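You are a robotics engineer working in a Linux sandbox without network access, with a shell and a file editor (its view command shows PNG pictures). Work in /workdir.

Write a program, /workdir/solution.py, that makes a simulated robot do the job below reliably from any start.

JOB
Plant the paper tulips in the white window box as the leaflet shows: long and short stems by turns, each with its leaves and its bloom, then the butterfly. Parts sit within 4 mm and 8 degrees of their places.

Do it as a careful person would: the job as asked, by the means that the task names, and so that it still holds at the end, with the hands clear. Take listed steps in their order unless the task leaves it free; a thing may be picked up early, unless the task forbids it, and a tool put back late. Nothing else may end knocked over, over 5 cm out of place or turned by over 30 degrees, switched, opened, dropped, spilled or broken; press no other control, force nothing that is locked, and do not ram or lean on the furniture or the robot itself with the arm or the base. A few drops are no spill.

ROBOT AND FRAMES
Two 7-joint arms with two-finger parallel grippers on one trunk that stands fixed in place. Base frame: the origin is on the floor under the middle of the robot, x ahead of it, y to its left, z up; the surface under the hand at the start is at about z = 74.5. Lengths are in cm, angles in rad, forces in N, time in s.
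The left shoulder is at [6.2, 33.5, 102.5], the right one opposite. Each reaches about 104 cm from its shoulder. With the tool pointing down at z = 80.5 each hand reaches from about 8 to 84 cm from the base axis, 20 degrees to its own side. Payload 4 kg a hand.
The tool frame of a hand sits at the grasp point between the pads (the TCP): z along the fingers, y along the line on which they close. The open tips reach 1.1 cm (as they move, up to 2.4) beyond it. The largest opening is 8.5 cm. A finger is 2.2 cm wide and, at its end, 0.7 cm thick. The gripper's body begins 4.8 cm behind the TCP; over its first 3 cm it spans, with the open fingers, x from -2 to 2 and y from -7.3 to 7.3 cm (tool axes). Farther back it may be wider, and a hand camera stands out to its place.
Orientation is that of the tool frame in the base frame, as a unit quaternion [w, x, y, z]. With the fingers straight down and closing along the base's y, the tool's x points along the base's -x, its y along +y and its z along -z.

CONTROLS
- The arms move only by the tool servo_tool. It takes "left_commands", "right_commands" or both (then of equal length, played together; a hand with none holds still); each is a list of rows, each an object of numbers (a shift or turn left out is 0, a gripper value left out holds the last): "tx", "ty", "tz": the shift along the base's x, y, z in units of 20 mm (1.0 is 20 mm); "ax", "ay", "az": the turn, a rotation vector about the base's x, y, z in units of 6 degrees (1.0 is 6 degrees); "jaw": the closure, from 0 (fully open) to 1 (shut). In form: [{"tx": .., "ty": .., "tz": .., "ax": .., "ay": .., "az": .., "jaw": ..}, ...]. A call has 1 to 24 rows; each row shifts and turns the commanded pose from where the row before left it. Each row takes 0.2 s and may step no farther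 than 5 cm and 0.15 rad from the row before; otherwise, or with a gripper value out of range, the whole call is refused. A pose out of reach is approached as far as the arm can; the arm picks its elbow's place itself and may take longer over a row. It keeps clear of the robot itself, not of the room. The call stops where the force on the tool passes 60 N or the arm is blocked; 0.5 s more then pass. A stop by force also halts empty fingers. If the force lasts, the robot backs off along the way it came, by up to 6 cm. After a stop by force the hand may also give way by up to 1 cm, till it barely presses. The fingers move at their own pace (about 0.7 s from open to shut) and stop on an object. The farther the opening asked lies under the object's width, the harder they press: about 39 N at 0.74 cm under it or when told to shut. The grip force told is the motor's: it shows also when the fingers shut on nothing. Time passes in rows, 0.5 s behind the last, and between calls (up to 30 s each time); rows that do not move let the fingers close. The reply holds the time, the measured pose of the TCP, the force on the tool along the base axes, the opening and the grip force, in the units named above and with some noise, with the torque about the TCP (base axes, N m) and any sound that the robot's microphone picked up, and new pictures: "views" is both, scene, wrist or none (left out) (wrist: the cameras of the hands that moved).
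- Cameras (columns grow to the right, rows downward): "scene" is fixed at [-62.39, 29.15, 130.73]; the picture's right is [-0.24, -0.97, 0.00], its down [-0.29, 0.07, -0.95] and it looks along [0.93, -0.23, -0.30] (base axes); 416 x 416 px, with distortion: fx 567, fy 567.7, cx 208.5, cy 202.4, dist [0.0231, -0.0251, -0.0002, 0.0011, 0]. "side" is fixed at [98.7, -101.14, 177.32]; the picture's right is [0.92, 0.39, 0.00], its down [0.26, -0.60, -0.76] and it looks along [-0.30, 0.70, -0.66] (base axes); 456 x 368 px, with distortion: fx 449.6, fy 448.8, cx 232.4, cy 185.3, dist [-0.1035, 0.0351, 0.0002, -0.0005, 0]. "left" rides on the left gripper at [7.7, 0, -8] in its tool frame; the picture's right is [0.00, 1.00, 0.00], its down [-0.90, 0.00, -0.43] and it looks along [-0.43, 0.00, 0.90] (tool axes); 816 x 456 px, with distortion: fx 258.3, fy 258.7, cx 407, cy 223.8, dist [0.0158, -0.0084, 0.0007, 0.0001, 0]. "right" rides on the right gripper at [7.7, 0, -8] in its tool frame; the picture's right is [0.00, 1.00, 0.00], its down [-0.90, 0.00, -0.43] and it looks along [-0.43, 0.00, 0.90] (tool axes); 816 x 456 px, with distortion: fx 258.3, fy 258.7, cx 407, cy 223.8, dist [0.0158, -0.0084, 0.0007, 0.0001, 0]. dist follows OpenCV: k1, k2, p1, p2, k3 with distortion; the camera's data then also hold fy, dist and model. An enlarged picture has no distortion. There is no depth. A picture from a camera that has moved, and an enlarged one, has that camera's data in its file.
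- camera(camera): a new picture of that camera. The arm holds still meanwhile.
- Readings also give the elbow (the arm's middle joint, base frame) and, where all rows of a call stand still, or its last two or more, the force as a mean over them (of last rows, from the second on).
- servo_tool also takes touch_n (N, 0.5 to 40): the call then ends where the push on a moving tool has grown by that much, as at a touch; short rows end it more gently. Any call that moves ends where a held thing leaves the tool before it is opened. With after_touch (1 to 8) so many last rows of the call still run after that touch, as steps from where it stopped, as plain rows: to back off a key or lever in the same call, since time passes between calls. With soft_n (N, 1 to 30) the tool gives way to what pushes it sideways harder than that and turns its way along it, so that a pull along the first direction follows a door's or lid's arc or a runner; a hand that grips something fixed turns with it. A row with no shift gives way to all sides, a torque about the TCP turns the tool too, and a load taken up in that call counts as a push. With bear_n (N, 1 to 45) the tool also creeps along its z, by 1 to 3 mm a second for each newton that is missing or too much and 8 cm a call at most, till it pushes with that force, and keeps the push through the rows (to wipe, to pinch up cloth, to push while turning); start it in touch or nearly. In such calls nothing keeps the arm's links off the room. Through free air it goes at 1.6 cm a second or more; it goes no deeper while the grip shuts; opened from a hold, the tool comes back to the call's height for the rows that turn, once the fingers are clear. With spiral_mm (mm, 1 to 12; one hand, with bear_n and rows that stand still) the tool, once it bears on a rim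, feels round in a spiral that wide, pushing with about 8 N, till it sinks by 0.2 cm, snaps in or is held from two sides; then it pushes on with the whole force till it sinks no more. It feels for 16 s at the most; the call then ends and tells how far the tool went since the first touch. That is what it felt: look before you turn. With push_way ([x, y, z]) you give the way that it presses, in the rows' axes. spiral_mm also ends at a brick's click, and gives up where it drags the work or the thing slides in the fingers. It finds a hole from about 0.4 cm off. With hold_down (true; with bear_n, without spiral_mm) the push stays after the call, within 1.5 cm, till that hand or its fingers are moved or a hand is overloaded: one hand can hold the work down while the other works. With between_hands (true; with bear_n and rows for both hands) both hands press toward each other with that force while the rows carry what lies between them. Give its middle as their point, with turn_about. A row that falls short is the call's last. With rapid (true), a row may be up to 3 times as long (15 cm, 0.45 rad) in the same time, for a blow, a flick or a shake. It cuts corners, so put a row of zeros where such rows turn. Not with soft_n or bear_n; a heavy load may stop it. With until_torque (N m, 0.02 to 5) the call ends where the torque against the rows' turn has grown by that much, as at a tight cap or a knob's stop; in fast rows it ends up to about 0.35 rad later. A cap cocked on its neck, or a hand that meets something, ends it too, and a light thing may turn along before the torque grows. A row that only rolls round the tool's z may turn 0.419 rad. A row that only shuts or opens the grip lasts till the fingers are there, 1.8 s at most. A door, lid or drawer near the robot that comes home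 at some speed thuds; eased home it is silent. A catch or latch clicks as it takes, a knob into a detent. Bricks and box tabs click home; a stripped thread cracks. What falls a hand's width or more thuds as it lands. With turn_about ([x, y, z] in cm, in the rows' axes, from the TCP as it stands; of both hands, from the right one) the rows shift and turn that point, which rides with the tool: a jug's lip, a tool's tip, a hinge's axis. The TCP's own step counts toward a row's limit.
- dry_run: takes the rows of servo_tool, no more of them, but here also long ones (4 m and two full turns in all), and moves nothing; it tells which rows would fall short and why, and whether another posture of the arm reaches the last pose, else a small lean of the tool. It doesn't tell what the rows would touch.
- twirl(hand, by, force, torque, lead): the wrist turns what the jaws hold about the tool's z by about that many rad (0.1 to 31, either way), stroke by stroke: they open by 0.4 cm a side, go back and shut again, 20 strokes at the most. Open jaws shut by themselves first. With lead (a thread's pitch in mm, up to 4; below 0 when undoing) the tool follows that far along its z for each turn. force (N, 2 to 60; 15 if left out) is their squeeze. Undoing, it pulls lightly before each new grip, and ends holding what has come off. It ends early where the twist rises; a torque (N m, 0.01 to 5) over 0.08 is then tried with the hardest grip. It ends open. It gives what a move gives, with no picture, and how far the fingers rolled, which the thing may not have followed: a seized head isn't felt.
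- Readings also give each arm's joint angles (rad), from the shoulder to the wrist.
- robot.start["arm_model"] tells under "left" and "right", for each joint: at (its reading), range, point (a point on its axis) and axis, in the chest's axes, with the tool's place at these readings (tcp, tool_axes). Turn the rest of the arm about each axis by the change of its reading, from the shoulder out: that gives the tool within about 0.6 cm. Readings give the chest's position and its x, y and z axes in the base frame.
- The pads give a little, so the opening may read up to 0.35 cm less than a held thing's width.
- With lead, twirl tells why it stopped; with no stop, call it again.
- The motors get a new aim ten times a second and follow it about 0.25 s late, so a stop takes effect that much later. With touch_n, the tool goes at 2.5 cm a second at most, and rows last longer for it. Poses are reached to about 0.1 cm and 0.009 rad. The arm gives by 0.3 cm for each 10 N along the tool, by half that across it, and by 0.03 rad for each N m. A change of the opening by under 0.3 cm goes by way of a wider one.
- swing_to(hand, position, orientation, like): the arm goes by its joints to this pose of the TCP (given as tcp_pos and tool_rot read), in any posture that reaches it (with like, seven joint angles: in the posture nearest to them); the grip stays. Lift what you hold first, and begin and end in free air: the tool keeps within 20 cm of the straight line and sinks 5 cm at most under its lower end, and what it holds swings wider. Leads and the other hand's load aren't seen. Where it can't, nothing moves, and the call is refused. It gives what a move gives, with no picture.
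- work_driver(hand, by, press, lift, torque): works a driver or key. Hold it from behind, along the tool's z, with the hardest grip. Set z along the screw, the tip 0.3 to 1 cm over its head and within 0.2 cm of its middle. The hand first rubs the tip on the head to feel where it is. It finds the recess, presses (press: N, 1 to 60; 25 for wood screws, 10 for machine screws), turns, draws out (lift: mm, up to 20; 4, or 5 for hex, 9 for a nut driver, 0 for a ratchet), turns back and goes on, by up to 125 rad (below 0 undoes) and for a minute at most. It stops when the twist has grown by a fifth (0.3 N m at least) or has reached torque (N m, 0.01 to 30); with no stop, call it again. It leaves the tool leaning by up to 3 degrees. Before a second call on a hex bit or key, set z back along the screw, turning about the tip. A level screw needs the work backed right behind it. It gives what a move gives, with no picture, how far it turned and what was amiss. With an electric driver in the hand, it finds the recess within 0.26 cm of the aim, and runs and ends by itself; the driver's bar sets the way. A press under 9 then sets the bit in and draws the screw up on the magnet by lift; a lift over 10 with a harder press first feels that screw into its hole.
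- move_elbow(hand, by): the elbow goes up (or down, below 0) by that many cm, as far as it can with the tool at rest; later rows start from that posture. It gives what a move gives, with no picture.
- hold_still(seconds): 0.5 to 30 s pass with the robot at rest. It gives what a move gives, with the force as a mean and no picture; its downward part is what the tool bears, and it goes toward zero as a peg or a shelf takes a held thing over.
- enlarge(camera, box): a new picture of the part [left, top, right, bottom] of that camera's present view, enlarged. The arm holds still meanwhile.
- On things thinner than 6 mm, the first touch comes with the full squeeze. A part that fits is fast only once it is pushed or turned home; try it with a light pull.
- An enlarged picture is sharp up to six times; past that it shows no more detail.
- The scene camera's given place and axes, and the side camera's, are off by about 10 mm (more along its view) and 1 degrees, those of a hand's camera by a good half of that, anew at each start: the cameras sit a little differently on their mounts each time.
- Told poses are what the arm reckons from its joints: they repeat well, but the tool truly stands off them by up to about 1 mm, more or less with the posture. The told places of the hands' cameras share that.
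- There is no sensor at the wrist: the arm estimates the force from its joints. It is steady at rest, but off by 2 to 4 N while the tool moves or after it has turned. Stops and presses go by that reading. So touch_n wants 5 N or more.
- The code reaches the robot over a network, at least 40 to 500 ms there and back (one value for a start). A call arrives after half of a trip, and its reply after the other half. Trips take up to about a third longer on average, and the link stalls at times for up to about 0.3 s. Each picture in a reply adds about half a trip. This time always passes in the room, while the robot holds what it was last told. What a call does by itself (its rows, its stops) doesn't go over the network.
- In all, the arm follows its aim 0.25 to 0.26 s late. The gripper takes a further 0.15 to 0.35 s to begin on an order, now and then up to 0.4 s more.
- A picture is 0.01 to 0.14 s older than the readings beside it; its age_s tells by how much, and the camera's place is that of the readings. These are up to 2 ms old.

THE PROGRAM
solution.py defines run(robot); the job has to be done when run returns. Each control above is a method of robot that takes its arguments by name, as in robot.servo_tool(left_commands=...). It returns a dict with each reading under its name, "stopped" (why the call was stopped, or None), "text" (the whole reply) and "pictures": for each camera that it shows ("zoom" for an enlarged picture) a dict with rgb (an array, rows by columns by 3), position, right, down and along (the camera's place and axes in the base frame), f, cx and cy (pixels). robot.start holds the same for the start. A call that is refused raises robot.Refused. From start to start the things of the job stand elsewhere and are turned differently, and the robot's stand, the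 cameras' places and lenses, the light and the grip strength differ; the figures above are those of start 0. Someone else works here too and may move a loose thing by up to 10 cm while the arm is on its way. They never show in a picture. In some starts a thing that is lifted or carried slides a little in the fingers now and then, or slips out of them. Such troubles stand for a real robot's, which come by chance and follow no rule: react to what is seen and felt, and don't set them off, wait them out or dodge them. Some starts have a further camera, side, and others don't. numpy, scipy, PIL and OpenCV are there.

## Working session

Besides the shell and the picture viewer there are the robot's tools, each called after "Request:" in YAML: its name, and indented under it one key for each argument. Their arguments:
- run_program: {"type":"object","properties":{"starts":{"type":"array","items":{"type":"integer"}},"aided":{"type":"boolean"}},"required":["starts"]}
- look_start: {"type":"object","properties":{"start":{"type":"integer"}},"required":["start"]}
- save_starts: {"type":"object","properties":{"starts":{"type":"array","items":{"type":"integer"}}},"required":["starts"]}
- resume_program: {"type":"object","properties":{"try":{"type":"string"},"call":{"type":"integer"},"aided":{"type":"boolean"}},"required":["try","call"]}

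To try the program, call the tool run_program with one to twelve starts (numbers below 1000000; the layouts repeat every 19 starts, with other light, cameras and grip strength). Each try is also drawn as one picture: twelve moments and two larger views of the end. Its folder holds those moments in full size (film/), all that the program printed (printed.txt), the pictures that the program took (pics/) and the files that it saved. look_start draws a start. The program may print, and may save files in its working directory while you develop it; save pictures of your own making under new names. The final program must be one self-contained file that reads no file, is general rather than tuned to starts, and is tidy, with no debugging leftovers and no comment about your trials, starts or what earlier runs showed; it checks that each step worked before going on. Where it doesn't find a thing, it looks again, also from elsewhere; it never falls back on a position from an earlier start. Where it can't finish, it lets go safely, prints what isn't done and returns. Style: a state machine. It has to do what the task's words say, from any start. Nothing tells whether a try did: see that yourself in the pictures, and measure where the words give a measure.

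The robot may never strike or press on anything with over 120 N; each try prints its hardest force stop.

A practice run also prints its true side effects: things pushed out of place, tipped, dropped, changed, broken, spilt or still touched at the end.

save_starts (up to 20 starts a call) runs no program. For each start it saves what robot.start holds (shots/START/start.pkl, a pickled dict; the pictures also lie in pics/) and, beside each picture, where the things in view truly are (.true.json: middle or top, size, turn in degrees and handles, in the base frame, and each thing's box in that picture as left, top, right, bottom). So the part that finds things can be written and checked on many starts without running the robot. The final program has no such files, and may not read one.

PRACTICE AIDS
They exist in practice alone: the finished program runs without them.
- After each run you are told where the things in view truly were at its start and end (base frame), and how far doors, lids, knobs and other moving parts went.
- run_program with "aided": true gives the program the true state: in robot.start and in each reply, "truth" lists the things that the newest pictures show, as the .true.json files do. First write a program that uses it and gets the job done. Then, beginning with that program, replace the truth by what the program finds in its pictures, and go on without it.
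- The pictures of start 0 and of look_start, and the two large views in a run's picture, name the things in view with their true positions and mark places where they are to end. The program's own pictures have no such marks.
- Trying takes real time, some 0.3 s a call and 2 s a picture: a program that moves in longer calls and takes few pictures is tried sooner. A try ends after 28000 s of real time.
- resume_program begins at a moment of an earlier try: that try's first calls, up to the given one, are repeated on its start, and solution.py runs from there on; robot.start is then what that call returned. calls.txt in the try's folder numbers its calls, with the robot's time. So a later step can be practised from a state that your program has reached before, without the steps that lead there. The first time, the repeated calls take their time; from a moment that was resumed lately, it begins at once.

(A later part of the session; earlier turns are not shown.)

```bash
cd /workdir; cat src/a_geometry.py src/b_robot.py src/c_kit.py
```

```text
"""Plants the paper tulips in the window box as the leaflet shows.

A state machine finds the box, calibrates the hand camera on its holes and locates every part
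by fitting its shape to the pictures. It then fetches, checks and seats one part after another.
Lengths are in cm and poses are 4 x 4 matrices in the base frame, unless a name says otherwise.
"""
from collections import Counter
from dataclasses import dataclass, field
from functools import cached_property, lru_cache
from heapq import heappop, heappush
from itertools import chain, combinations, islice, product

import cv2
import numpy as np
from scipy import ndimage
from scipy.optimize import least_squares
from scipy.spatial import ConvexHull, cKDTree
from scipy.spatial.transform import Rotation

# ---------------------------------------------------------------------------------------------
# Geometry

X, Y, Z = np.eye(3)
SIGNS = np.array(list(product((-1, 1), repeat=3)))


def length(vectors):
    return np.linalg.norm(vectors, axis=-1)


def unit(vectors):
    vectors = np.asarray(vectors, float)
    return vectors / np.maximum(length(vectors), 1e-9)[..., None]


def pose(position=(0, 0, 0), axes=np.eye(3)):
    result = np.eye(4)
    result[:3, :3], result[:3, 3] = axes, position
    return result


def turn(axis, degrees):
    return pose(axes=Rotation.from_rotvec(np.radians(degrees) * np.asarray(axis)).as_matrix())


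def frame(position, y, z):
    """The pose with this z axis and the y axis nearest to y."""
    z = unit(z)
    x = unit(np.cross(y, z))
    return pose(position, np.column_stack([x, np.cross(z, x), z]))


def inverse(poses):
    return np.linalg.inv(poses)


def carry(poses, points):
    """Points of a frame, or of each of many frames, in the frame that holds it."""
    points = np.asarray(points, float)
    if poses.ndim == 2:
        return points @ poses[:3, :3].T + poses[:3, 3]
    return points @ poses[:, :3, :3].transpose(0, 2, 1) + poses[:, None, :3, 3]


def moved(poses, shift):
    result = poses.copy()
    result[..., :3, 3] += shift
    return result


def backed(poses, distance):
    """Tool poses drawn back along the fingers."""
    return moved(poses, -distance * poses[..., :3, 2])


def rotation_between(start, end):
    return Rotation.from_matrix(end[:3, :3] @ start[:3, :3].T).as_rotvec()


def angle_between(first, second):
    trace = (first[..., :3, :3] * second[..., :3, :3]).sum((-1, -2))
    return np.degrees(np.arccos(np.clip((trace - 1) / 2, -1, 1)))


def twisted(start, step, about):
    """A pose after a small shift (step[:3]) and a turn (step[3:]) about a point."""
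    axes = Rotation.from_rotvec(step[3:]).as_matrix()
    return pose(about + step[:3] - axes @ about, axes) @ start


def straight_path(stops, pace, swivel=0.12):
    """Poses along straight lines through the stops, the first included."""
    path = [stops[0]]
    for start, end in zip(stops, stops[1:]):
        step = np.r_[end[:3, 3] - start[:3, 3], rotation_between(start, end)]
        count = int(max(1, np.ceil(length(step[:3]) / pace), np.ceil(length(step[3:]) / swivel)))
        path += [twisted(start, step * (i + 1) / count, start[:3, 3]) for i in range(count)]


def line(start, end, spacing):
    count = int(np.ceil(length(np.subtract(end, start)) / spacing)) + 1
    return np.linspace(start, end, max(count, 2))


def block(low, high, within=np.eye(4)):
    """A box, as its pose and half sizes, from two opposite corners in a frame."""
    low, high = np.array(low, float), np.array(high, float)
    return within @ pose((low + high) / 2), np.abs(high - low) / 2


class Boxes:
    """A set of solid boxes."""

    def __init__(self, blocks):
        self.blocks = list(blocks)
        frames = inverse(np.array([place for place, _ in self.blocks]))
        self.axes = frames[:, :3, :3].transpose(1, 0, 2).reshape(-1, 3).astype(np.float32)
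        self.origins = frames[:, :3, 3].T.reshape(-1, 1).astype(np.float32)
        self.halves = np.array([half for _, half in self.blocks], np.float32).T[:, :, None]
        self.corners = np.vstack([carry(place, SIGNS * half) for place, half in self.blocks])

    def local(self, points):
        flat = np.asarray(points, np.float32).reshape(-1, 3)
        return (self.axes @ flat.T + self.origins).reshape(3, len(self.blocks), len(flat))

    def gap(self, points):
        """Each point's distance from the nearest box, below zero inside one."""
        beyond = np.abs(self.local(points)) - self.halves
        outside = np.sqrt((np.maximum(beyond, 0) ** 2).sum(0))
        return (outside + np.minimum(beyond.max(0), 0)).min(0).reshape(np.shape(points)[:-1])

    def hide(self, eye, points, spare=0.4):
        """Whether a box lies between the eye and each point."""
        start = self.local(eye)
        way = self.local(points) - start + 1e-6
        first, second = (-self.halves - start) / way, (self.halves - start) / way
        enter, leave = np.minimum(first, second).max(0), np.maximum(first, second).min(0)
        return ((enter < leave) & (enter > 0) & (enter < 1 - spare / length(points - eye))).any(0)


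# ---------------------------------------------------------------------------------------------
# The robot's build

UPPER_ARM, FOREARM, HAND_LENGTH = 42.08, 31.44, 30.95
SHOULDERS = {"right": np.array([6, -33, 102.48]), "left": np.array([6, 33, 102.48])}
JOINT_SENSE = {"right": np.array([1, 1, -1, 1, -1, 1, -1]), "left": np.array([-1, 1, 1, 1, 1, 1, 1])}
JOINT_LOW = np.array([-3.054, -2.199, -3.054, 0.035, -3.054, -2.042, -3.054])
JOINT_HIGH = np.array([3.054, 2.199, 3.054, 2.53, 3.054, 2.042, 3.054])
ELBOW_SWIVELS = np.radians(np.arange(-60, 61, 15))
ARM_RADIUS = 5.5
FULL_OPENING = 8.52
PAD_LENGTH, PAD_WIDTH = 3.75, 2.2
CAMERA_MOUNT = frame((7.7, 0, -8), (-0.9026, 0, -0.4305), (-0.4305, 0, 0.9026))


def tip_reach(opening):
    """How far the finger tips reach beyond the TCP at this opening."""
    return np.sqrt(5.75 ** 2 - (opening / 2 - 0.56) ** 2) - 3.3


@lru_cache(maxsize=None)
def hand_shape(opening):
    """The hand as boxes in the tool frame. The first two are the pads."""
    inner, tip = opening / 2, tip_reach(opening)
    crank = 0.8 * (1 - opening / FULL_OPENING)
    rocker = (3.06 + 3.17 * np.cos(crank - 0.12), -8.35 + 3.17 * np.sin(crank - 0.12))
    knuckle = (inner + 2.56, tip - 5.1)

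    def link(start, end, half_width, half_thickness):
        start, end = np.r_[0, start], np.r_[0, end]
        half = np.array([half_width, half_thickness, length(end - start) / 2 + 0.4])
        return frame((start + end) / 2, np.cross(end - start, X), end - start), half

    finger = [
        block((-1.1, inner, tip - PAD_LENGTH), (1.1, inner + 0.75, tip)),
        block((-0.8, inner + 0.7, tip - 4.4), (0.8, inner + 1.45, tip - 1.3)),
        link((inner + 0.8, tip - 4.45), knuckle, 1.35, 0.55),
        link(knuckle, rocker, 1.35, 0.55),
        link((inner + 0.76, tip - 4.45), (1.32, -7.75), 1.95, 0.55),
    ]
    both = [(side @ place, half) for place, half in finger for side in (np.eye(4), turn(Z, 180))]
    return Boxes(both + [
        block((-2, -6.0, -9.6), (2, 6.0, -6.2)),
        block((-3.8, -4.3, -14), (3.8, 4.3, -7.8)),
        block((6.2, -1.4, -12), (9.8, 1.4, -6.6)),
        block((-4.7, -4.8, -19), (9.2, 4.8, -11.8)),
        block((-5.9, -2.5, -14.5), (0, 2.5, -10.6)),
        block((-4.6, -4.6, -HAND_LENGTH - 3), (4.6, 4.6, -14)),
    ])


def arm_frames(side, joints):
    """The tool's pose, and each joint's axis and a point on it."""
    axes, place = np.eye(3), SHOULDERS[side]
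    joint_axes, joint_points = np.empty((7, 3)), np.empty((7, 3))
    hand = 1 if side == "right" else -1
    links = ((0, 0), (-1.18, 0), (0, UPPER_ARM), (1.28, 0), (0, FOREARM), (0, 0), (0, HAND_LENGTH))
    for i, (aside, onward) in enumerate(links):
        angle = joints[i] * JOINT_SENSE[side][i]
        c, s = np.cos(angle), np.sin(angle)
        joint_axes[i], joint_points[i] = axes[:, 2 - i % 2] * JOINT_SENSE[side][i], place
        axes = axes @ ([[c, 0, s], [0, 1, 0], [-s, 0, c]] if i % 2 else [[c, -s, 0], [s, c, 0], [0, 0, 1]])
        place = place + axes @ (0, hand * aside, onward)
    return pose(place, axes * (-1, -1, 1)), joint_axes, joint_points


def joint_room(joints):
    return np.minimum(joints - JOINT_LOW, JOINT_HIGH - joints)


def joint_strain(joints):
    """How awkward a posture is."""
    near_limit = (np.maximum(0.45 - joint_room(joints), 0) ** 2).sum(-1)
    return 8 * near_limit + (joints ** 2 * (0.12, 0, 0.12, 0, 0.1, 0, 0.06)).sum(-1)


def all_postures(side, tools):
    """Joint angles, their cost and the elbow's place, by tool pose, branch of the wrist and swivel of the elbow."""
    def dot(a, b):
        return (a * b).sum(-1)

    def spin(angle, a, b):
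        return np.cos(angle)[..., None] * a + np.sin(angle)[..., None] * b

    wrist = (backed(tools, HAND_LENGTH)[:, :3, 3] - SHOULDERS[side])[:, None]
    span, way = length(wrist), unit(wrist)
    along = (UPPER_ARM ** 2 - FOREARM ** 2 + span ** 2) / (2 * span)
    across = np.sqrt(np.maximum(UPPER_ARM ** 2 - along ** 2, 0))
    up = unit(Z - way * way[..., 2:])
    elbow = way * along[..., None] + across[..., None] * spin(ELBOW_SWIVELS, up, np.cross(way, up))
    upper, fore = unit(elbow), unit(wrist - elbow)
    q1, q2 = np.arctan2(upper[..., 1], upper[..., 0]), np.arccos(upper[..., 2])
    y2 = spin(q1, Y, -X)
    x2 = np.cross(y2, upper)
    q3, q4 = np.arctan2(dot(fore, y2), dot(fore, x2)), np.arccos(np.clip(dot(fore, upper), -1, 1))
    y4 = spin(q3, y2, -x2)
    tool_x, tool_y, tool_z = (tools[:, None, :3, i] for i in range(3))
    q5 = np.arctan2(dot(tool_z, y4), dot(tool_z, np.cross(y4, fore)))
    q6 = np.arccos(np.clip(dot(tool_z, fore), -1, 1))
    q7 = np.arctan2(-dot(tool_y, fore), dot(tool_x, fore))
    back = np.abs(q1) + np.abs(q3) > np.pi
    shoulder = [q1 + np.pi * back, np.where(back, -q2, q2), q3 + np.pi * back, q4]
    branches = [np.stack(shoulder + hand, -1) for hand in ([q5, q6, q7], [q5 + np.pi, -q6, q7 + np.pi])]
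    joints = ((np.stack(branches, 1) + np.pi) % (2 * np.pi) - np.pi) * JOINT_SENSE[side]
    cost = np.where(joint_room(joints).min(-1) > 0.1, joint_strain(joints) + ELBOW_SWIVELS ** 2, np.inf)
    by_other_arm = wrist[:, 0, 1] * np.sign(SHOULDERS[side][1]) < -62
    cost[(span[:, 0] > UPPER_ARM + FOREARM - 0.3) | (wrist[:, 0, 0] < 12) | by_other_arm] = np.inf
    return joints, cost, elbow + SHOULDERS[side]


def best_postures(side, tools):
    """The cost of the best posture for each tool pose, and its elbow's place."""
    _, cost, elbows = all_postures(side, tools)
    return cost.min((1, 2)), elbows[np.arange(len(tools)), cost.min(1).argmin(1)]


def follow(side, joints, path):
    """Joint angles and elbow places as the servo follows a path, as far as it can."""
    track, elbows = [], []
    least_room = np.minimum(joint_room(joints) - 0.03, 0.06)
    joints = np.maximum(joints, JOINT_LOW + (0, 0, 0, 0.15, 0, 0, 0))
    for goal in path:
        before = joints
        for _ in range(12):
            tool, axes, points = arm_frames(side, joints)
            error = np.r_[(goal[:3, 3] - tool[:3, 3]) / 100, rotation_between(tool, goal)]
            if length(error * (5, 5, 5, 1, 1, 1)) < (0.003 if track else 0.02):
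                break
            jacobian = np.vstack([np.cross(axes, tool[:3, 3] - points).T / 100, axes.T])
            step = jacobian.T @ np.linalg.solve(jacobian @ jacobian.T + 1e-5 * np.eye(6), error)
            joints = joints + step / max(1, np.abs(step).max() / 0.2)
        else:
            break
        if np.abs(joints - before).max() > 0.6 or (joint_room(joints) < least_room).any():
            break
        track.append(joints)
        elbows.append(points[3])
    return np.reshape(track, (-1, 7)), np.reshape(elbows, (-1, 3))
# ---------------------------------------------------------------------------------------------
# The kit. Its frame lies on the mat under hole 1, with x along the row and y toward the leaflet.

SURFACE_HEIGHT = 74.5
MAT_THICKNESS = 0.9
SOIL_LEVEL, HOLE_DEPTH, SOCKET_DEPTH = 4.5, 3.5, 2.0
HOLES = np.array([(x, 0, SOIL_LEVEL) for x in (0, 5.5, 11, 16.5, 22, 27.7)])
RACK_LEVEL = 2.65
RACK_HOLES = np.array([(-14, y, RACK_LEVEL) for y in np.arange(-16.5, 9, 5)])
PEGS = [(x, -15) for x in np.arange(-0.5, 28, 7)] + [(40.8, y) for y in np.arange(-17, 10, 6.5)]
MAT = ((-23.3, -22.3, -MAT_THICKNESS), (49.6, 31, 0))
WINDOW_BOX = ((-3.5, -3.5, 0), (30.8, 3.5, SOIL_LEVEL + 0.1))
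RACK = ((-15.5, -18.7, 0), (-12.5, 10.7, RACK_LEVEL))
TABLE = ((-24.8, -23.8, -40), (52.2, 34, -MAT_THICKNESS))
NEXT_TABLE = ((52.2, -44, -40), (140, 34, -2.9))
CHEST = ((-20, -47, 0), (17, 47, 74.5))
WALL = ((-200, 34, -75), (200, 80, 150))
CLOTH = (((57.3, 1.5, -3), (80, 16, 7)), ((60, -5, -3), (80, 1.5, 5)))
LEAFLET = ((-7.5, 0, 0), (34.8, 12, 30.5), pose((0, 11, 0)) @ turn(X, -30))
BLOOM_ORDER = ("red", "yellow", "pink", "purple", "orange")


class Shape:
    """A kind of part: its convex pieces, the turns that leave it as it was, a point in its thick,
    and the ways that point down when it rests on a table."""

    def __init__(self, pieces, symmetries, core, downs):
        self.pieces = [np.array(piece, float) for piece in pieces]
        self.symmetries, self.core = np.array(symmetries), np.array(core)
        self.rests = [inverse(frame((0, 0, 0), X + 2 * Y, -np.array(down))) for down in downs]
        self.corners = np.vstack(self.pieces)
        self.skin = self.sample(0.2)
        self.points = self.thin_out(np.vstack([self.corners, self.skin]), 0.55)
        self.middle = self.skin.mean(0)
        self.radius = length(self.corners - self.middle).max()

    def sample(self, spacing):
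        points = []
        for piece in self.pieces:
            for a, b, c in piece[ConvexHull(piece).simplices]:
                points += [line(a, end, spacing) for end in line(b, c, spacing)]
        return self.thin_out(np.vstack(points), spacing)

    @staticmethod
    def thin_out(points, spacing):
        """Some of the points, earlier ones by choice, with none of the rest farther than the spacing."""
        kept, tree = np.ones(len(points), bool), cKDTree(points)
        for i, point in enumerate(points):
            if kept[i]:
                kept[tree.query_ball_point(point, spacing)] = False
                kept[i] = True
        return points[kept]

    def distance(self, first, second):
        """How far the shape's corners are apart at two places, at most, with its symmetries allowed for."""
        return length(carry(first @ self.symmetries, self.corners) - carry(second, self.corners)).max(1).min()

    def most_like(self, place, other):
        """Of the poses that put the shape at this place, the one that is turned most like the other."""
        alike = place @ self.symmetries
        return alike[angle_between(alike, other).argmin()]


def turns_about_z(count):
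    return [turn(Z, 360 * i / count) for i in range(count)]


def round_piece(*rings):
    angles = np.radians(np.arange(0, 360, 22.5))
    return [(r * np.cos(a), r * np.sin(a), z) for r, z in rings for a in angles]


def square_piece(*rings):
    return [(x * half, y * half, z) for half, z in rings for x in (-1, 1) for y in (-1, 1)]


def stem_shape(size):
    rod = round_piece((0.33, 0), (0.5, 0.4), (0.5, size - 0.4), (0.33, size))
    ends = (np.eye(4), pose((0, 0, size)) @ turn(X, 180))
    return Shape([rod], [end @ spin for end in ends for spin in turns_about_z(24)], (0, 0, size / 2), [-Z, X])


def leaf_shape():
    half = np.array([(0, 3.41, 7.0), (1.3, 1.67, 4.43), (1.03, 1.03, 2.4), (0, 0.92, 0.86)])
    half = np.vstack([half, half + (0, 0.08, -0.03)])
    blades = [half * (x, y, 1) for x in (-1, 1) for y in (-1, 1)]
    sleeve = square_piece((0.88, 0), (1.03, 2.8))
    return Shape([sleeve] + blades, turns_about_z(2), (0, 0, 1.5), [-Z, (1, 0, -0.1), (0, 0.94, -0.35)])


def bloom_shape():
    body = square_piece((0.85, 0), (1.65, 1.15), (1.65, 2.25), (1.55, 3.03))
    bud = square_piece((0.9, 3.03)) + [(0, 0, 4.73)]
    petal = [(1.85, 0, 5.0), (1.55, 1.55, 3.03), (1.55, -1.55, 3.03), (1.65, 0, 2.25), (1.1, 0, 3.03)]
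    petals = [carry(spin, petal) for spin in turns_about_z(4)]
    return Shape([body, bud] + petals, turns_about_z(4), (0, 0, 2.2), [-Z, (1, 0, -0.05), Z])


def butterfly_shape():
    stick = round_piece((0.24, 0), (0.4, 0.4), (0.4, 9.85))
    upper = np.array([(0.2, 0.55, 10.32), (2.49, 1.18, 11.77), (2.19, 1.13, 9.6), (0.2, 0.55, 9.3)])
    lower = np.array([(0.2, 0.55, 9.15), (1.8, 1.02, 9.4), (1.89, 1.05, 8.0), (0.71, 0.7, 7.42)])
    wings = [np.vstack([wing, wing + (0, 0.14, 0)]) * (x, 1, 1) for wing in (upper, lower) for x in (-1, 1)]
    return Shape([stick] + wings, [np.eye(4)], (0, 0.8, 9.7), [-Z, (0, 0.99, -0.1), (0.55, -0.83, 0), (-0.55, -0.83, 0)])


LONG_STEM, SHORT_STEM = stem_shape(16), stem_shape(13)
LEAF, BLOOM, BUTTERFLY = leaf_shape(), bloom_shape(), butterfly_shape()
STEMS = (LONG_STEM, SHORT_STEM)
RODS = (*STEMS, BUTTERFLY)


@dataclass(eq=False)
class Part:
    """One loose part: its place (None when that is unknown), the sights that bear it out,
    and the leeway that it is given after it was doubted for nothing."""
    name: str
    shape: Shape
    colour: str
    place: np.ndarray = None
    sights: list = field(default_factory=list)
    doubted: bool = False
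    leeway: float = 0

    @property
    def middle(self):
        return carry(self.place, self.shape.middle)

    @property
    def points(self):
        return carry(self.place, self.shape.points)

    def keep(self, sight):
        """Adds a sight, and beyond six drops the one that tells least."""
        self.sights.append(sight)
        if len(self.sights) > 6:
            rays = np.array([sight.view.eye - self.middle for sight in self.sights])
            apart = length(unit(rays)[:, None] - unit(rays)) + 9 * np.eye(len(rays))
            del self.sights[(apart.min(1) / length(rays))[:-1].argmin()]


def kit_parts():
    parts = [Part("long stem", LONG_STEM, "green") for _ in range(3)]
    parts += [Part("short stem", SHORT_STEM, "green") for _ in range(2)]
    parts += [Part("leaf pair", LEAF, "green") for _ in range(5)]
    parts += [Part(f"{colour} bloom", BLOOM, colour) for colour in BLOOM_ORDER]
    return parts + [Part("butterfly", BUTTERFLY, "blue")]


def fixture_points():
    """The kit's thin and sharp fixtures as points: pegs and upper edges."""
    points = [line((x, y, 0.3), (x, y, 1.8), 0.8) + 0.3 * SIGNS[i] * (1, 1, 0) for x, y in PEGS for i in (0, 2, 4, 6)]
    for low, high, *within in (WINDOW_BOX, RACK, LEAFLET):
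        ring = [(low[0], low[1]), (high[0], low[1]), (high[0], high[1]), (low[0], high[1])]
        edges = [line((*a, high[2]), (*b, high[2]), 1.0) for a, b in zip(ring, ring[1:] + ring[:1])]
        points.append(carry(within[0] if within else np.eye(4), np.vstack(edges)))
    return np.vstack(points)


class Obstacles:
    """What a hand has to keep clear of: solid boxes and clouds of points."""

    def __init__(self, blocks, points=()):
        self.solids = Boxes(blocks)
        self.points = np.vstack([np.full((1, 3), 1e3), *points]).astype(np.float32)
        self.tree = cKDTree(self.points)

    def gap(self, points):
        return np.minimum(self.solids.gap(points), self.tree.query(points, distance_upper_bound=9)[0])

    def hand_gap(self, tools, opening, load=None):
        """The least gap round the hand at each tool pose. A load is given by points in the tool frame.

        The finger tips may come closer to a solid than the rest, so their gap counts fourfold."""
        hand = hand_shape(round(float(opening), 1))
        probes = hand.corners
        if load is not None:
            probes = np.vstack([probes, load])
            hand = Boxes(hand.blocks + [bounding_block(load)])
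        weights = np.where(np.arange(len(probes)) < 4 * len(SIGNS), 4, 1)
        gaps = np.empty(len(tools))
        for some in np.array_split(np.arange(len(tools)), len(tools) // 200 + 1):
            gaps[some] = (self.solids.gap(carry(tools[some], probes)) * weights).min(1)
            some = some[gaps[some] > -2]
            gaps[some] = np.minimum(gaps[some], cloud_gap(hand, tools[some], self.points))
        return gaps

    def arm_gap(self, tools, elbows):
        wrists = backed(tools, HAND_LENGTH)[:, None, :3, 3]
        probes = wrists + np.linspace(0, 1, 6)[:, None] * (elbows[:, None] - wrists)
        return self.gap(probes).min(1) - ARM_RADIUS


def bounding_block(points):
    middle = points.mean(0)
    within = pose(middle, np.linalg.svd(points - middle, full_matrices=False)[2].T)
    local = carry(inverse(within), points)
    return block(local.min(0), local.max(0), within)


def cloud_gap(boxes, tools, points, enough=3.0):
    """The least gap between boxes that ride on the tool and a cloud of points, for each tool pose."""
    local = carry(inverse(tools).astype(np.float32), points)
    near = ((local > boxes.corners.min(0) - enough) & (local < boxes.corners.max(0) + enough)).all(-1)
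    gaps = np.full(near.shape, enough, np.float32)
    gaps[near] = boxes.gap(local[near])
    return np.minimum(gaps.min(1), enough)


class Scene:
    """What is known of the table."""

    def __init__(self):
        self.kit = None
        self.parts = kit_parts()

    def located(self, but=()):
        return [part for part in self.parts if part.place is not None and part not in but]

    def missing(self):
        return [part for part in self.parts if part.place is None]

    def fixtures(self):
        """The fixed things as boxes, the mat first."""
        solids = [block(*corners, self.kit) for corners in (MAT, TABLE, NEXT_TABLE, WINDOW_BOX, RACK, WALL, *CLOTH)]
        return solids + [block(*LEAFLET[:2], self.kit @ LEAFLET[2]), block(*CHEST)]

    def screens(self):
        """The fixed things that can hide a part."""
        solids = self.fixtures()
        return Boxes([solids[1], *solids[3:]])

    def obstacles(self, but=(), keep_above=None, more=()):
        if self.kit is None:
            return Obstacles([block((-200, -200, 0), (200, 200, SURFACE_HEIGHT + 25))])
        solids = self.fixtures()
        if keep_above is not None:
            solids.append(block((TABLE[0][0] - 8, -50, -60), (*NEXT_TABLE[1][:2], keep_above), self.kit))
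        return Obstacles(solids, [carry(self.kit, fixture_points()), *(part.points for part in self.located(but)), *more])

    def mouth(self, part, place):
        """The upper end of the hole or stem that a part at this place is in or on, or None."""
        ends = list(carry(self.kit, np.vstack([HOLES, RACK_HOLES])))
        if part.shape not in RODS:
            ends = [carry(stem.place, 2 * stem.shape.core) for stem in self.located() if stem.shape in STEMS]
        ends = [end for end in ends if length((end - place[:3, 3])[:2]) < 0.9 and end[2] > place[2, 3] > self.kit[2, 3] - 0.5]
        return ends[0] if ends and place[2, 2] > 0.95 else None
```

```bash
cd /workdir; cat src/d_arm.py src/e_view.py src/f_box.py
```

```text
# ---------------------------------------------------------------------------------------------
# Moving an arm


class Setback(Exception):
    """A step did not work."""


class NoWay(Setback):
    """The hand finds no clear way to a pose."""


def hand_pose(position, heading, tilt):
    """The tool pose with the fingers down, tilted away from the robot, and the camera on the far side."""
    return moved(turn(Z, heading) @ turn(Y, -tilt) @ turn(X, 180), position)


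@lru_cache(maxsize=None)
def roomy_postures(side):
    """Postures with the hand high over the table."""
    toward = np.sign(SHOULDERS[side][1])
    spots = ((44, 22 * toward, 118), (60, 5 * toward, 122), (46, -4 * toward, 120))
    tools = [hand_pose(spot, 0, tilt) @ spin for spot in spots for tilt in (0, 40, 80) for spin in turns_about_z(4)]
    joints, cost, _ = all_postures(side, np.array(tools))
    upright = len(ELBOW_SWIVELS) // 2
    return joints[:, :, upright][np.isfinite(cost[:, :, upright])]


class Trip:
    """The ways to a tool pose. The servo leads the hand out of the clutter and into it;
    in the open, the servo or a swing of the joints carries it over."""

    STEP, TOP = 1.3, SURFACE_HEIGHT + 42
    MOVES = np.array([move for move in product((-1, 0, 1), (-1, 0, 1), (0, 1)) if any(move)])

    def __init__(self, arm, obstacles, opening, load=None):
        self.arm, self.side, self.obstacles, self.opening, self.load = arm, arm.side, obstacles, opening, load
        self.swings = {}

    def gaps(self, tools):
        return self.obstacles.hand_gap(tools, self.opening, self.load)

    def is_clear(self, path, margin, growth=0.15):
        """Whether the hand keeps the margin, or near the ends as much as it has there."""
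        gaps = self.gaps(path)
        come = np.r_[0, np.cumsum(length(np.diff(path[:, :3, 3], axis=0)) + angle_between(path[1:], path[:-1]) / 5)]
        needed = np.minimum(gaps[0] + growth * come, max(gaps[-1], 0.5) + growth * (come[-1] - come)) - 0.3
        return (gaps >= np.minimum(needed, margin)).all()

    def way_up(self, tool):
        """Tool poses in small steps from this one up into the open, or as high as a way is found."""
        queue, seen, best = [(0, 0, [(0, 0, 0)], self.gaps(tool[None])[0])], {(0, 0, 0)}, [(0, 0, 0)]
        while queue and len(seen) < 2500 and tool[2, 3] + self.STEP * best[-1][2] < self.TOP:
            _, cost, trail, widest = heappop(queue)
            best = trail if trail[-1][2] > best[-1][2] else best
            cells = [cell for cell in map(tuple, trail[-1] + self.MOVES) if cell not in seen]
            if cells:
                seen.update(cells)
                tools = moved(np.tile(tool, (len(cells), 1, 1)), self.STEP * np.array(cells))
                for cell, gap, strain in zip(cells, self.gaps(tools), best_postures(self.side, tools)[0]):
                    if gap >= min(widest - 0.25, 1.2) and np.isfinite(strain):
                        total = cost + length(np.subtract(cell, trail[-1])) + max(2.5 - gap, 0) + strain / 2
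                        heappush(queue, (total - 4 * cell[2], total, trail + [cell], max(widest, gap)))
        return moved(np.tile(tool, (len(best), 1, 1)), self.STEP * np.array(best))

    def track(self, joints, path):
        """The joint angles along a path, as far as the servo follows it with the arm clear of the room."""
        track, elbows = follow(self.side, joints, path)
        clear = self.obstacles.arm_gap(path[:len(track)], elbows) > 1 if len(track) else []
        return track[:np.argmin([*clear, False])]

    def goal_postures(self, onward):
        """Joint angles at the start of a path from which the servo can follow it, the nearest and easiest first."""
        found = []
        for guide in {len(onward) // 2, 0}:
            joints, cost, _ = (values[0] for values in all_postures(self.side, onward[guide][None]))
            cost = cost + 0.15 * ((joints - self.arm.joints) ** 2).sum(-1)
            for branch, swivel in enumerate(cost.argmin(1)):
                if np.isfinite(cost[branch, swivel]):
                    back = self.track(joints[branch, swivel], onward[guide::-1])
                    if len(back) > guide and len(self.track(back[-1], onward)) == len(onward):
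                        found.append((cost[branch, swivel], back[-1]))
        found = [joints for _, joints in sorted(found, key=lambda entry: entry[0])]
        return [joints for i, joints in enumerate(found) if all(length(joints - other) > 1 for other in found[:i])][:3]

    def arc(self, first, last):
        """The tool's poses and the elbow's places in a swing."""
        frames = [arm_frames(self.side, joints) for joints in line(first, last, 0.06)]
        return np.array([tool for tool, _, _ in frames]), np.array([points[3] for _, _, points in frames])

    def can_swing(self, postures):
        for first, last in zip(postures, postures[1:]):
            key = (*first, *last)
            if key not in self.swings:
                arc, elbows = self.arc(first, last)
                before_trunk = min(arc[:, 0, 3].min(), backed(arc, HAND_LENGTH)[:, 0, 3].min()) > 14
                self.swings[key] = before_trunk and self.obstacles.arm_gap(arc, elbows).min() > 1 and self.is_clear(arc, 2.5, 0.3)
            if not self.swings[key]:
                return False
        return True

    def sweep(self, postures):
        """How high a swing takes the tool, plus how far it strays aside."""
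        places = self.arc(*postures)[0][:, :3, 3]
        return places[:, 2].max() + cKDTree(line(places[0, :2], places[-1, :2], 1)).query(places[:, :2])[0].max()

    def can_servo(self, leave, arrive, onward, with_ease):
        across = straight_path([leave[-1], arrive[-1]], 1.5)
        if not self.is_clear(across, 1.5):
            return False
        path = np.vstack([leave, across, arrive[::-1], onward])
        track = self.track(self.arm.joints, path)
        if len(track) < len(path) or not with_ease:
            return len(track) == len(path)
        joints, (strain, elbow) = track[-len(onward)], best_postures(self.side, onward[:1])
        return length(arm_frames(self.side, joints)[2][3] - elbow[0]) < 18 and joint_strain(joints) < strain[0] + 1

    def ways(self, goal, then):
        """The ways, lowest first: the poses to leave by, the postures to swing through, and the poses to arrive by."""
        def up_to(way, height):
            return way[:np.searchsorted(way[:, 2, 3], height - 0.1) + 1]

        start, onward = self.arm.tool, straight_path([goal, *then], 2.0)
        if self.can_servo(start[None], goal[None], onward, with_ease=True):
            yield start[None], [], goal[None]
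        ends = self.goal_postures(onward)
        if not ends:
            return
        out, into = self.way_up(start), self.way_up(goal)
        firsts = np.vstack([self.arm.joints, self.track(self.arm.joints, out)[1:]])
        lasts = [np.vstack([end, self.track(end, into)[1:]]) for end in ends]
        heights = np.minimum(max(start[2, 3], goal[2, 3]) + np.array([0, 4, 9, 15, 22, 40]), self.TOP)
        options = []
        for height in np.unique(heights):
            leave, arrive = up_to(out[:len(firsts)], height), up_to(into, height)
            swings = [[firsts[len(leave) - 1], last[len(arrive) - 1]] for last in lasts if len(last) >= len(arrive)]
            options += [(height, leave, [], arrive, True), (height + 25, leave, [], arrive, False)]
            options += [(self.sweep(swing) + 4 + joint_strain(swing[1]), leave, swing, arrive, True) for swing in swings]
        for _, leave, swing, arrive, with_ease in sorted(options, key=lambda option: option[0]):
            if self.can_swing(swing) if swing else self.can_servo(leave, arrive, onward, with_ease):
                yield leave, swing, arrive
        for count, last in product((1, 2), lasts):
            chains = ([firsts[-1], *stops, last[-1]] for stops in product(roomy_postures(self.side), repeat=count))
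            for swing in filter(self.can_swing, sorted(chains, key=lambda swing: length(np.diff(swing, axis=0)).sum())[:300]):
                yield out[:len(firsts)], swing, into[:len(last)]


def corners_of(path):
    """The poses of a path without those that it runs straight through."""
    steps = np.diff(path[:, :3, 3], axis=0)
    return [tool for tool, bend in zip(path, [1, *length(np.diff(steps, axis=0)), 1]) if bend > 0.01]


class Arm:
    def __init__(self, robot, side):
        self.robot, self.side = robot, side
        self.camera_error = np.eye(4)
        self.calibrated = self.parked = False
        self.read(robot.start)
        self.opening = self.width

    @property
    def reluctance(self):
        """The cost of using this arm. The right one does the work wherever it can."""
        return 0 if self.side == "right" else 2 if self.calibrated else 5

    @property
    def lowest(self):
        return carry(self.tool, hand_shape(round(self.width, 1)).corners)[:, 2].min()

    def read(self, reply):
        w, x, y, z = reply[f"{self.side}_tool_rot"]
        self.tool = pose(reply[f"{self.side}_tcp_pos"], Rotation.from_quat([x, y, z, w]).as_matrix())
        self.joints = np.array(reply[f"{self.side}_joint angles"])
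        self.width = reply[f"{self.side}_grip_width"]
        self.force = np.array(reply[f"{self.side}_wrist_force"])
        self.stopped = reply.get("stopped")

    def play(self, rows, **options):
        """Runs servo rows; False if they were stopped."""
        for first in range(0, len(rows), 24):
            try:
                self.read(self.robot.servo_tool(**{f"{self.side}_commands": rows[first:first + 24]}, **options))
            except self.robot.Refused as refusal:
                raise Setback(f"the move was refused ({refusal})")
            if self.stopped:
                return False
        return True

    def jaw(self, opening):
        self.opening = float(np.clip(opening, 0, FULL_OPENING))
        return {"jaw": 1 - self.opening / FULL_OPENING}

    def glide(self, stops, pace=4.0, opening=None, **options):
        """Moves along straight lines through the stops, by pace cm a row."""
        rows = []
        for start, end in zip([self.tool, *stops], stops):
            path = straight_path([start, end], pace, min(0.14, 0.06 * pace))
            shift, swivel = (path[1] - start)[:3, 3] / 2, np.degrees(rotation_between(start, path[1])) / 6
            row = dict(zip(("tx", "ty", "tz", "ax", "ay", "az"), map(float, (*shift, *swivel))))
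            rows += [dict(row) for _ in path[1:]] + [{"tx": 0.0}]
        if opening is not None:
            rows[0].update(self.jaw(opening))
        return self.play(rows[:-1], **options)

    def set_fingers(self, opening):
        self.play([self.jaw(opening), {"tx": 0.0}])

    def sink(self, height, pace, touch):
        """Goes straight down until the TCP is at this height; False if it touches something first."""
        return self.tool[2, 3] < height + 0.03 or self.glide([moved(self.tool, (height - self.tool[2, 3]) * Z)], pace, touch_n=touch)

    def withdraw(self, shift, obstacles):
        """Shifts the hand as far as the way is clear and the joints can follow."""
        trip, path = Trip(self, obstacles, self.width), straight_path([self.tool, moved(self.tool, shift)], 1.5)
        path = path[:len(follow(self.side, self.joints, path)[0])]
        while len(path) > 1 and not trip.is_clear(path, 0.5, 0):
            path = path[:-1]
        if len(path) > 1:
            self.glide([path[-1]], pace=2.0)

    def is_at(self, goal, tolerance=0.6):
        return length((goal - self.tool)[:3, 3]) < tolerance and angle_between(goal, self.tool) < 4 * tolerance

    def settle(self, goal, point, tolerance=0.05):
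        """Trims the pose until a point of the tool frame is where the goal pose puts it."""
        for _ in range(4):
            miss = carry(goal, point) - carry(self.tool, point)
            skew = angle_between(goal, self.tool) > 0.7
            if length(miss * (1, 1, 0.4)) < tolerance and not skew:
                break
            self.glide([goal if skew else moved(self.tool, miss)], pace=1.0)

    def swing(self, postures):
        """Goes by the joints through the postures, in short stretches; False if that is refused or stopped."""
        for first, last in zip(postures, postures[1:]):
            for joints in np.linspace(first, last, int(np.abs(last - first)[:6].max() / 1.2) + 2)[1:]:
                tool = arm_frames(self.side, joints)[0]
                x, y, z, w = Rotation.from_matrix(tool[:3, :3]).as_quat().tolist()
                try:
                    self.read(self.robot.swing_to(hand=self.side, position=tool[:3, 3].tolist(),
                                                  orientation=[w, x, y, z], like=joints.tolist()))
                except self.robot.Refused:
                    return False
                if self.stopped or np.abs(self.joints - joints).max() > 0.5:
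                    return False
        return True

    def travel(self, goal, obstacles, opening=None, load=None, then=()):
        """Goes to the goal by a clear way, in a posture that can go on through the poses in then."""
        self.parked = False
        for failures in range(6):
            trip = Trip(self, obstacles, max(opening or 0, self.width), load)
            ways = list(islice(trip.ways(goal, then), failures // 2 + 1))
            if not ways:
                break
            leave, postures, arrive = ways[-1]
            out, into = corners_of(leave)[1:], corners_of(arrive[::-1])
            if not postures:
                self.glide(out + into, opening=opening)
            elif self.glide(out) and self.swing(postures):
                self.glide(into, opening=opening)
            if self.stopped:
                raise Setback(f"stopped on the way ({self.stopped})")
            if self.is_at(goal):
                return
        raise NoWay("no clear way")

    def photograph(self, points=None):
        """A view of the hand camera: all of it, or enlarged round some points."""
        whole = np.array([816, 456])
        half, middle = whole / 2, whole / 2
        if points is not None:
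            local = carry(inverse(self.tool @ CAMERA_MOUNT @ self.camera_error), points)
            pixels = middle + 258 * local[:, :2] / np.maximum(local[:, 2:], 2)
            half = half * np.clip(((np.ptp(pixels, axis=0) + 36) / whole).max(), 0.18, 1)
            middle = np.clip((pixels.min(0) + pixels.max(0)) / 2, half, whole - half)
        box = np.round([*(middle - half), *(middle + half)]).astype(int).tolist()
        return View(self.robot.enlarge(camera=self.side, box=box)["pictures"]["zoom"], self)


# ---------------------------------------------------------------------------------------------
# Pictures

# The range of hue in degrees, and of saturation.
COLOURS = {
    "red": (-8, 11, 0.5, 1), "orange": (11, 33, 0.55, 1), "yellow": (35, 65, 0.58, 1), "green": (70, 150, 0.25, 1),
    "blue": (170, 228, 0.2, 1), "purple": (245, 295, 0.25, 1), "pink": (300, 352, 0.25, 1), "wood": (25, 50, 0.22, 0.62),
}


class View:
    """One picture of a hand camera."""

    def __init__(self, picture, arm):
        self.rgb, self.arm, self.opening = picture["rgb"], arm, arm.width
        self.focal, self.centre = picture["f"], np.array([picture["cx"], picture["cy"]])
        self.told = frame(picture["position"], picture["down"], picture["along"])
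        self.size = np.array(self.rgb.shape[1::-1])

    @property
    def tool(self):
        return self.told @ inverse(CAMERA_MOUNT)

    @property
    def camera(self):
        return self.told @ self.arm.camera_error

    @property
    def eye(self):
        return self.camera[:3, 3]

    def project(self, points, camera=None):
        """The pixels and depths of points."""
        local = carry(inverse(self.camera if camera is None else camera), points)
        depth = np.maximum(local[..., 2], 0.5)
        return self.centre + self.focal * local[..., :2] / depth[..., None], depth

    def contains(self, pixels, border=0):
        return ((pixels >= border) & (pixels <= self.size - 1 - border)).all(-1)

    def on_level(self, pixels, height):
        """The points at this height that show at these pixels."""
        rays = np.c_[(pixels - self.centre) / self.focal, np.ones(len(pixels))] @ self.camera[:3, :3].T
        return self.eye + rays * (height - self.eye[2]) / np.minimum(rays[:, 2:], -1e-3)

    @cached_property
    def colours(self):
        """An image with one bit for each of the colours."""
        smooth = cv2.GaussianBlur(self.rgb.astype(np.float32) / 255, (0, 0), 0.5)
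        hue, saturation, value = cv2.split(cv2.cvtColor(smooth, cv2.COLOR_RGB2HSV))
        masks = [((hue - first) % 360 < last - first) & (saturation > palest) & (saturation <= fullest)
                 for first, last, palest, fullest in COLOURS.values()]
        tinted = (saturation * value > 0.035) & ((saturation > 0.3) | (value > 0.4))
        return np.packbits(masks, axis=0, bitorder="little")[0] * tinted

    def mask(self, colour):
        """Which pixels have this colour."""
        return self.colours & (1 << list(COLOURS).index(colour)) > 0

    def read(self, image, pixels):
        """An image's values at the nearest pixels."""
        columns, rows = np.moveaxis(np.clip(np.round(pixels), 0, self.size - 1).astype(int), -1, 0)
        return image[rows, columns]

    def shows(self, points, screens):
        """Whether points lie in the picture, with neither the hand nor a screen before them."""
        to_tool = inverse(self.tool)
        by_hand = hand_shape(round(self.opening, 1)).hide(carry(to_tool, self.eye), carry(to_tool, points), 0.1)
        pixels, depth = self.project(points)
        return self.contains(pixels, 3) & (depth > 3) & ~by_hand & ~screens.hide(self.eye, points, 0.15)

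    def hull(self, points):
        """The indices of the points that span their convex outline, in turn, and their pixels."""
        pixels = self.project(points)[0]
        order = cv2.convexHull(pixels.astype(np.float32), returnPoints=False).ravel()
        return order, pixels[order]

    def cover(self, parts):
        """The pixels that these parts cover or nearly touch."""
        image = np.zeros(self.rgb.shape[:2], np.uint8)
        for part in parts:
            if self.project(part.middle)[1] > part.shape.radius:
                for piece in part.shape.pieces:
                    cv2.fillConvexPoly(image, np.round(self.hull(carry(part.place, piece))[1]).astype(np.int32), 1)
        return cv2.dilate(image, np.ones((5, 5), np.uint8)) > 0

    def edge_offsets(self, pixels, normals, colour, reach):
        """How far along each normal the colour's nearest outer edge lies, in pixels; inf without one."""
        steps = np.arange(-int(reach) - 2, int(reach) + 3)
        inside = self.read(self.mask(colour), pixels[:, None] + steps[:, None] * normals[:, None])
        leaving = inside[:, :-2] & ~inside[:, 1:-1] & ~inside[:, 2:]
        nearest = np.where(leaving, np.abs(steps[:-2] + 0.5), np.inf).argmin(1)
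        offsets = steps[nearest] + 0.5
        span = np.linspace(-2.25, 2.25, 10) * np.clip(self.focal / 400, 1, 1.8)
        for _ in range(2):
            across = (pixels[:, None] + (offsets[:, None] + span)[..., None] * normals[:, None]).astype(np.float32)
            profile = cv2.remap(self.rgb, across[..., 0], across[..., 1], cv2.INTER_LINEAR).astype(float)
            profile -= profile[:, -1:]
            share = (profile * profile[:, :1]).sum(-1) / ((profile[:, :1] ** 2).sum(-1) + 1)
            offsets = offsets + np.clip(np.clip(share, 0, 1).sum(1) - 5, -2, 2) * (span[1] - span[0])
        return np.where(leaving.any(1) & (length(profile[:, 0]) > 12), offsets, np.inf)


# ---------------------------------------------------------------------------------------------
# Finding the window box, and calibrating a hand camera on its holes


def dark_spots(view, radius):
    """Pixels of small dark spots on a brownish ground, the plainest first."""
    rgb = view.rgb.astype(np.float32) + 8
    shade = np.log(rgb.mean(2))
    kernel = cv2.getStructuringElement(cv2.MORPH_ELLIPSE, (2 * int(radius * 1.8) + 3,) * 2)
    depth = cv2.morphologyEx(cv2.GaussianBlur(shade, (0, 0), radius / 2), cv2.MORPH_BLACKHAT, kernel)
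    around = cv2.GaussianBlur(rgb, (0, 0), 2 * radius)
    brown = (around[..., 0] > 1.1 * around[..., 2]) & (around[..., 0] > around[..., 1])
    rows, columns = np.nonzero((depth == cv2.dilate(depth, kernel)) & (depth > 0.12) & brown)
    order = np.argsort(-depth[rows, columns])[:120]
    return np.c_[columns, rows][order].astype(float)


def find_kit(view):
    """The kit's frame, from a row of six dark spots; None if the view shows no such row."""
    level = SURFACE_HEIGHT + MAT_THICKNESS + SOIL_LEVEL
    spots = view.on_level(dark_spots(view, 0.5 * view.focal / (view.eye[2] - level)), level)
    spots = spots[length(spots - view.eye) < 110]
    best, least = None, 0.35
    if len(spots) < len(HOLES):
        return None
    tree = cKDTree(spots)
    for first, last in combinations(spots, 2):
        if abs(length(last - first) / HOLES[-1, 0] - 1) < 0.12:
            if np.cross(Z, last - first) @ first < 0:
                first, last = last, first
            miss = tree.query(first + HOLES[:, :1] / HOLES[-1, 0] * (last - first))[0].max()
            if miss < least:
                best, least = frame(first - SOIL_LEVEL * Z, np.cross(Z, last - first), Z), miss
    return best


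def hole_pixel(view, hole, reach):
    """The middle of the round dark hole that shows within reach cm of its expected place, or None."""
    pixel, depth = view.project(hole)
    scale = view.focal / depth
    half = int((reach + 1.0) * scale) + 2
    if not view.contains(pixel, half):
        return None
    corner = np.round(pixel).astype(int) - half
    patch = view.rgb[corner[1]:corner[1] + 2 * half + 1, corner[0]:corner[0] + 2 * half + 1].astype(np.float32)
    shade = cv2.GaussianBlur(patch.mean(2), (0, 0), 0.6)
    rim = carry(pose(hole), round_piece((0.5, 0)))
    spread = np.cov((view.project(rim)[0] - pixel).T, bias=True) * 2
    offsets = np.indices(shade.shape)[::-1].reshape(2, -1).T

    def radii(middle):
        away = offsets - middle
        return np.sqrt((away @ np.linalg.inv(spread) * away).sum(1)).reshape(shade.shape)

    smooth = cv2.GaussianBlur(shade, (0, 0), 0.25 * scale)
    contrast = smooth / (cv2.GaussianBlur(np.minimum(shade, np.median(shade)), (0, 0), 0.9 * scale) + 1)
    middle = offsets[np.where(length(offsets - half) < reach * scale, contrast.ravel(), 9).argmin()].astype(float)
    for _ in range(4):
        radius = radii(middle)
        ring, core = shade[(radius > 1.35) & (radius < 1.9)], shade[radius < 0.6]
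        if len(core) < 3 or np.median(core) > 0.75 * np.median(ring):
            return None
        ground, dark = np.median(ring), np.median(core)
        weights = np.clip(2 * (ground - shade) / (ground - dark) - 0.5, 0, 1) * (radius < 1.45)
        middle = weights.ravel() @ offsets / weights.sum()
    fill = weights.sum() / (np.pi * np.sqrt(np.linalg.det(spread)))
    plain = np.percentile(np.abs(ring - ground), 90) < 0.6 * (ground - dark)
    return corner + middle if plain and 0.5 < fill < 1.4 else None


def calibrate(arm, views, kit, holes, kit_is_known):
    """Fits the camera's true seat on the hand to the holes in the views. Returns the kit's frame, fitted too."""
    def unpack(values):
        place = twisted(kit, np.r_[values[6:9], 0, 0, values[9]], kit[:3, 3])
        return twisted(np.eye(4), values[:6], np.zeros(3)), place

    def misses(values):
        error, place = unpack(values)
        result = [values / np.r_[[0.6] * 3, [0.012] * 3, kit_spread, [0.03] * 3 * len(views)]]
        for view, slack, found in zip(views, values[10:].reshape(-1, 3), sightings):
            camera = moved(view.told @ error, slack)
            result += [(view.project(carry(place, hole), camera)[0] - pixel) / 0.25 for hole, pixel in found]
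        return np.concatenate(result)

    kit_spread = (0.04, 0.04, 0.04, 0.001) if kit_is_known else (3, 3, 0.15, 0.1)
    values, place = np.zeros(10 + 3 * len(views)), kit
    for reach in (2.0, 0.8, 0.4):
        pixels = [[(hole, hole_pixel(view, carry(place, hole), reach)) for hole in holes] for view in views]
        sightings = [[(hole, pixel) for hole, pixel in row if pixel is not None] for row in pixels]
        sightings = [found if len(found) >= 3 else [] for found in sightings]
        if sum(map(bool, sightings)) < 4:
            raise Setback("too few views of the holes")
        fit = least_squares(misses, values, loss="soft_l1", f_scale=1.5)
        values = fit.x
        arm.camera_error, place = unpack(values)
    if np.median(np.abs(fit.fun[len(values):])) > 2:
        arm.camera_error = np.eye(4)
        raise Setback("the views of the holes disagree")
    arm.calibrated = True
    return kit if kit_is_known else place
```

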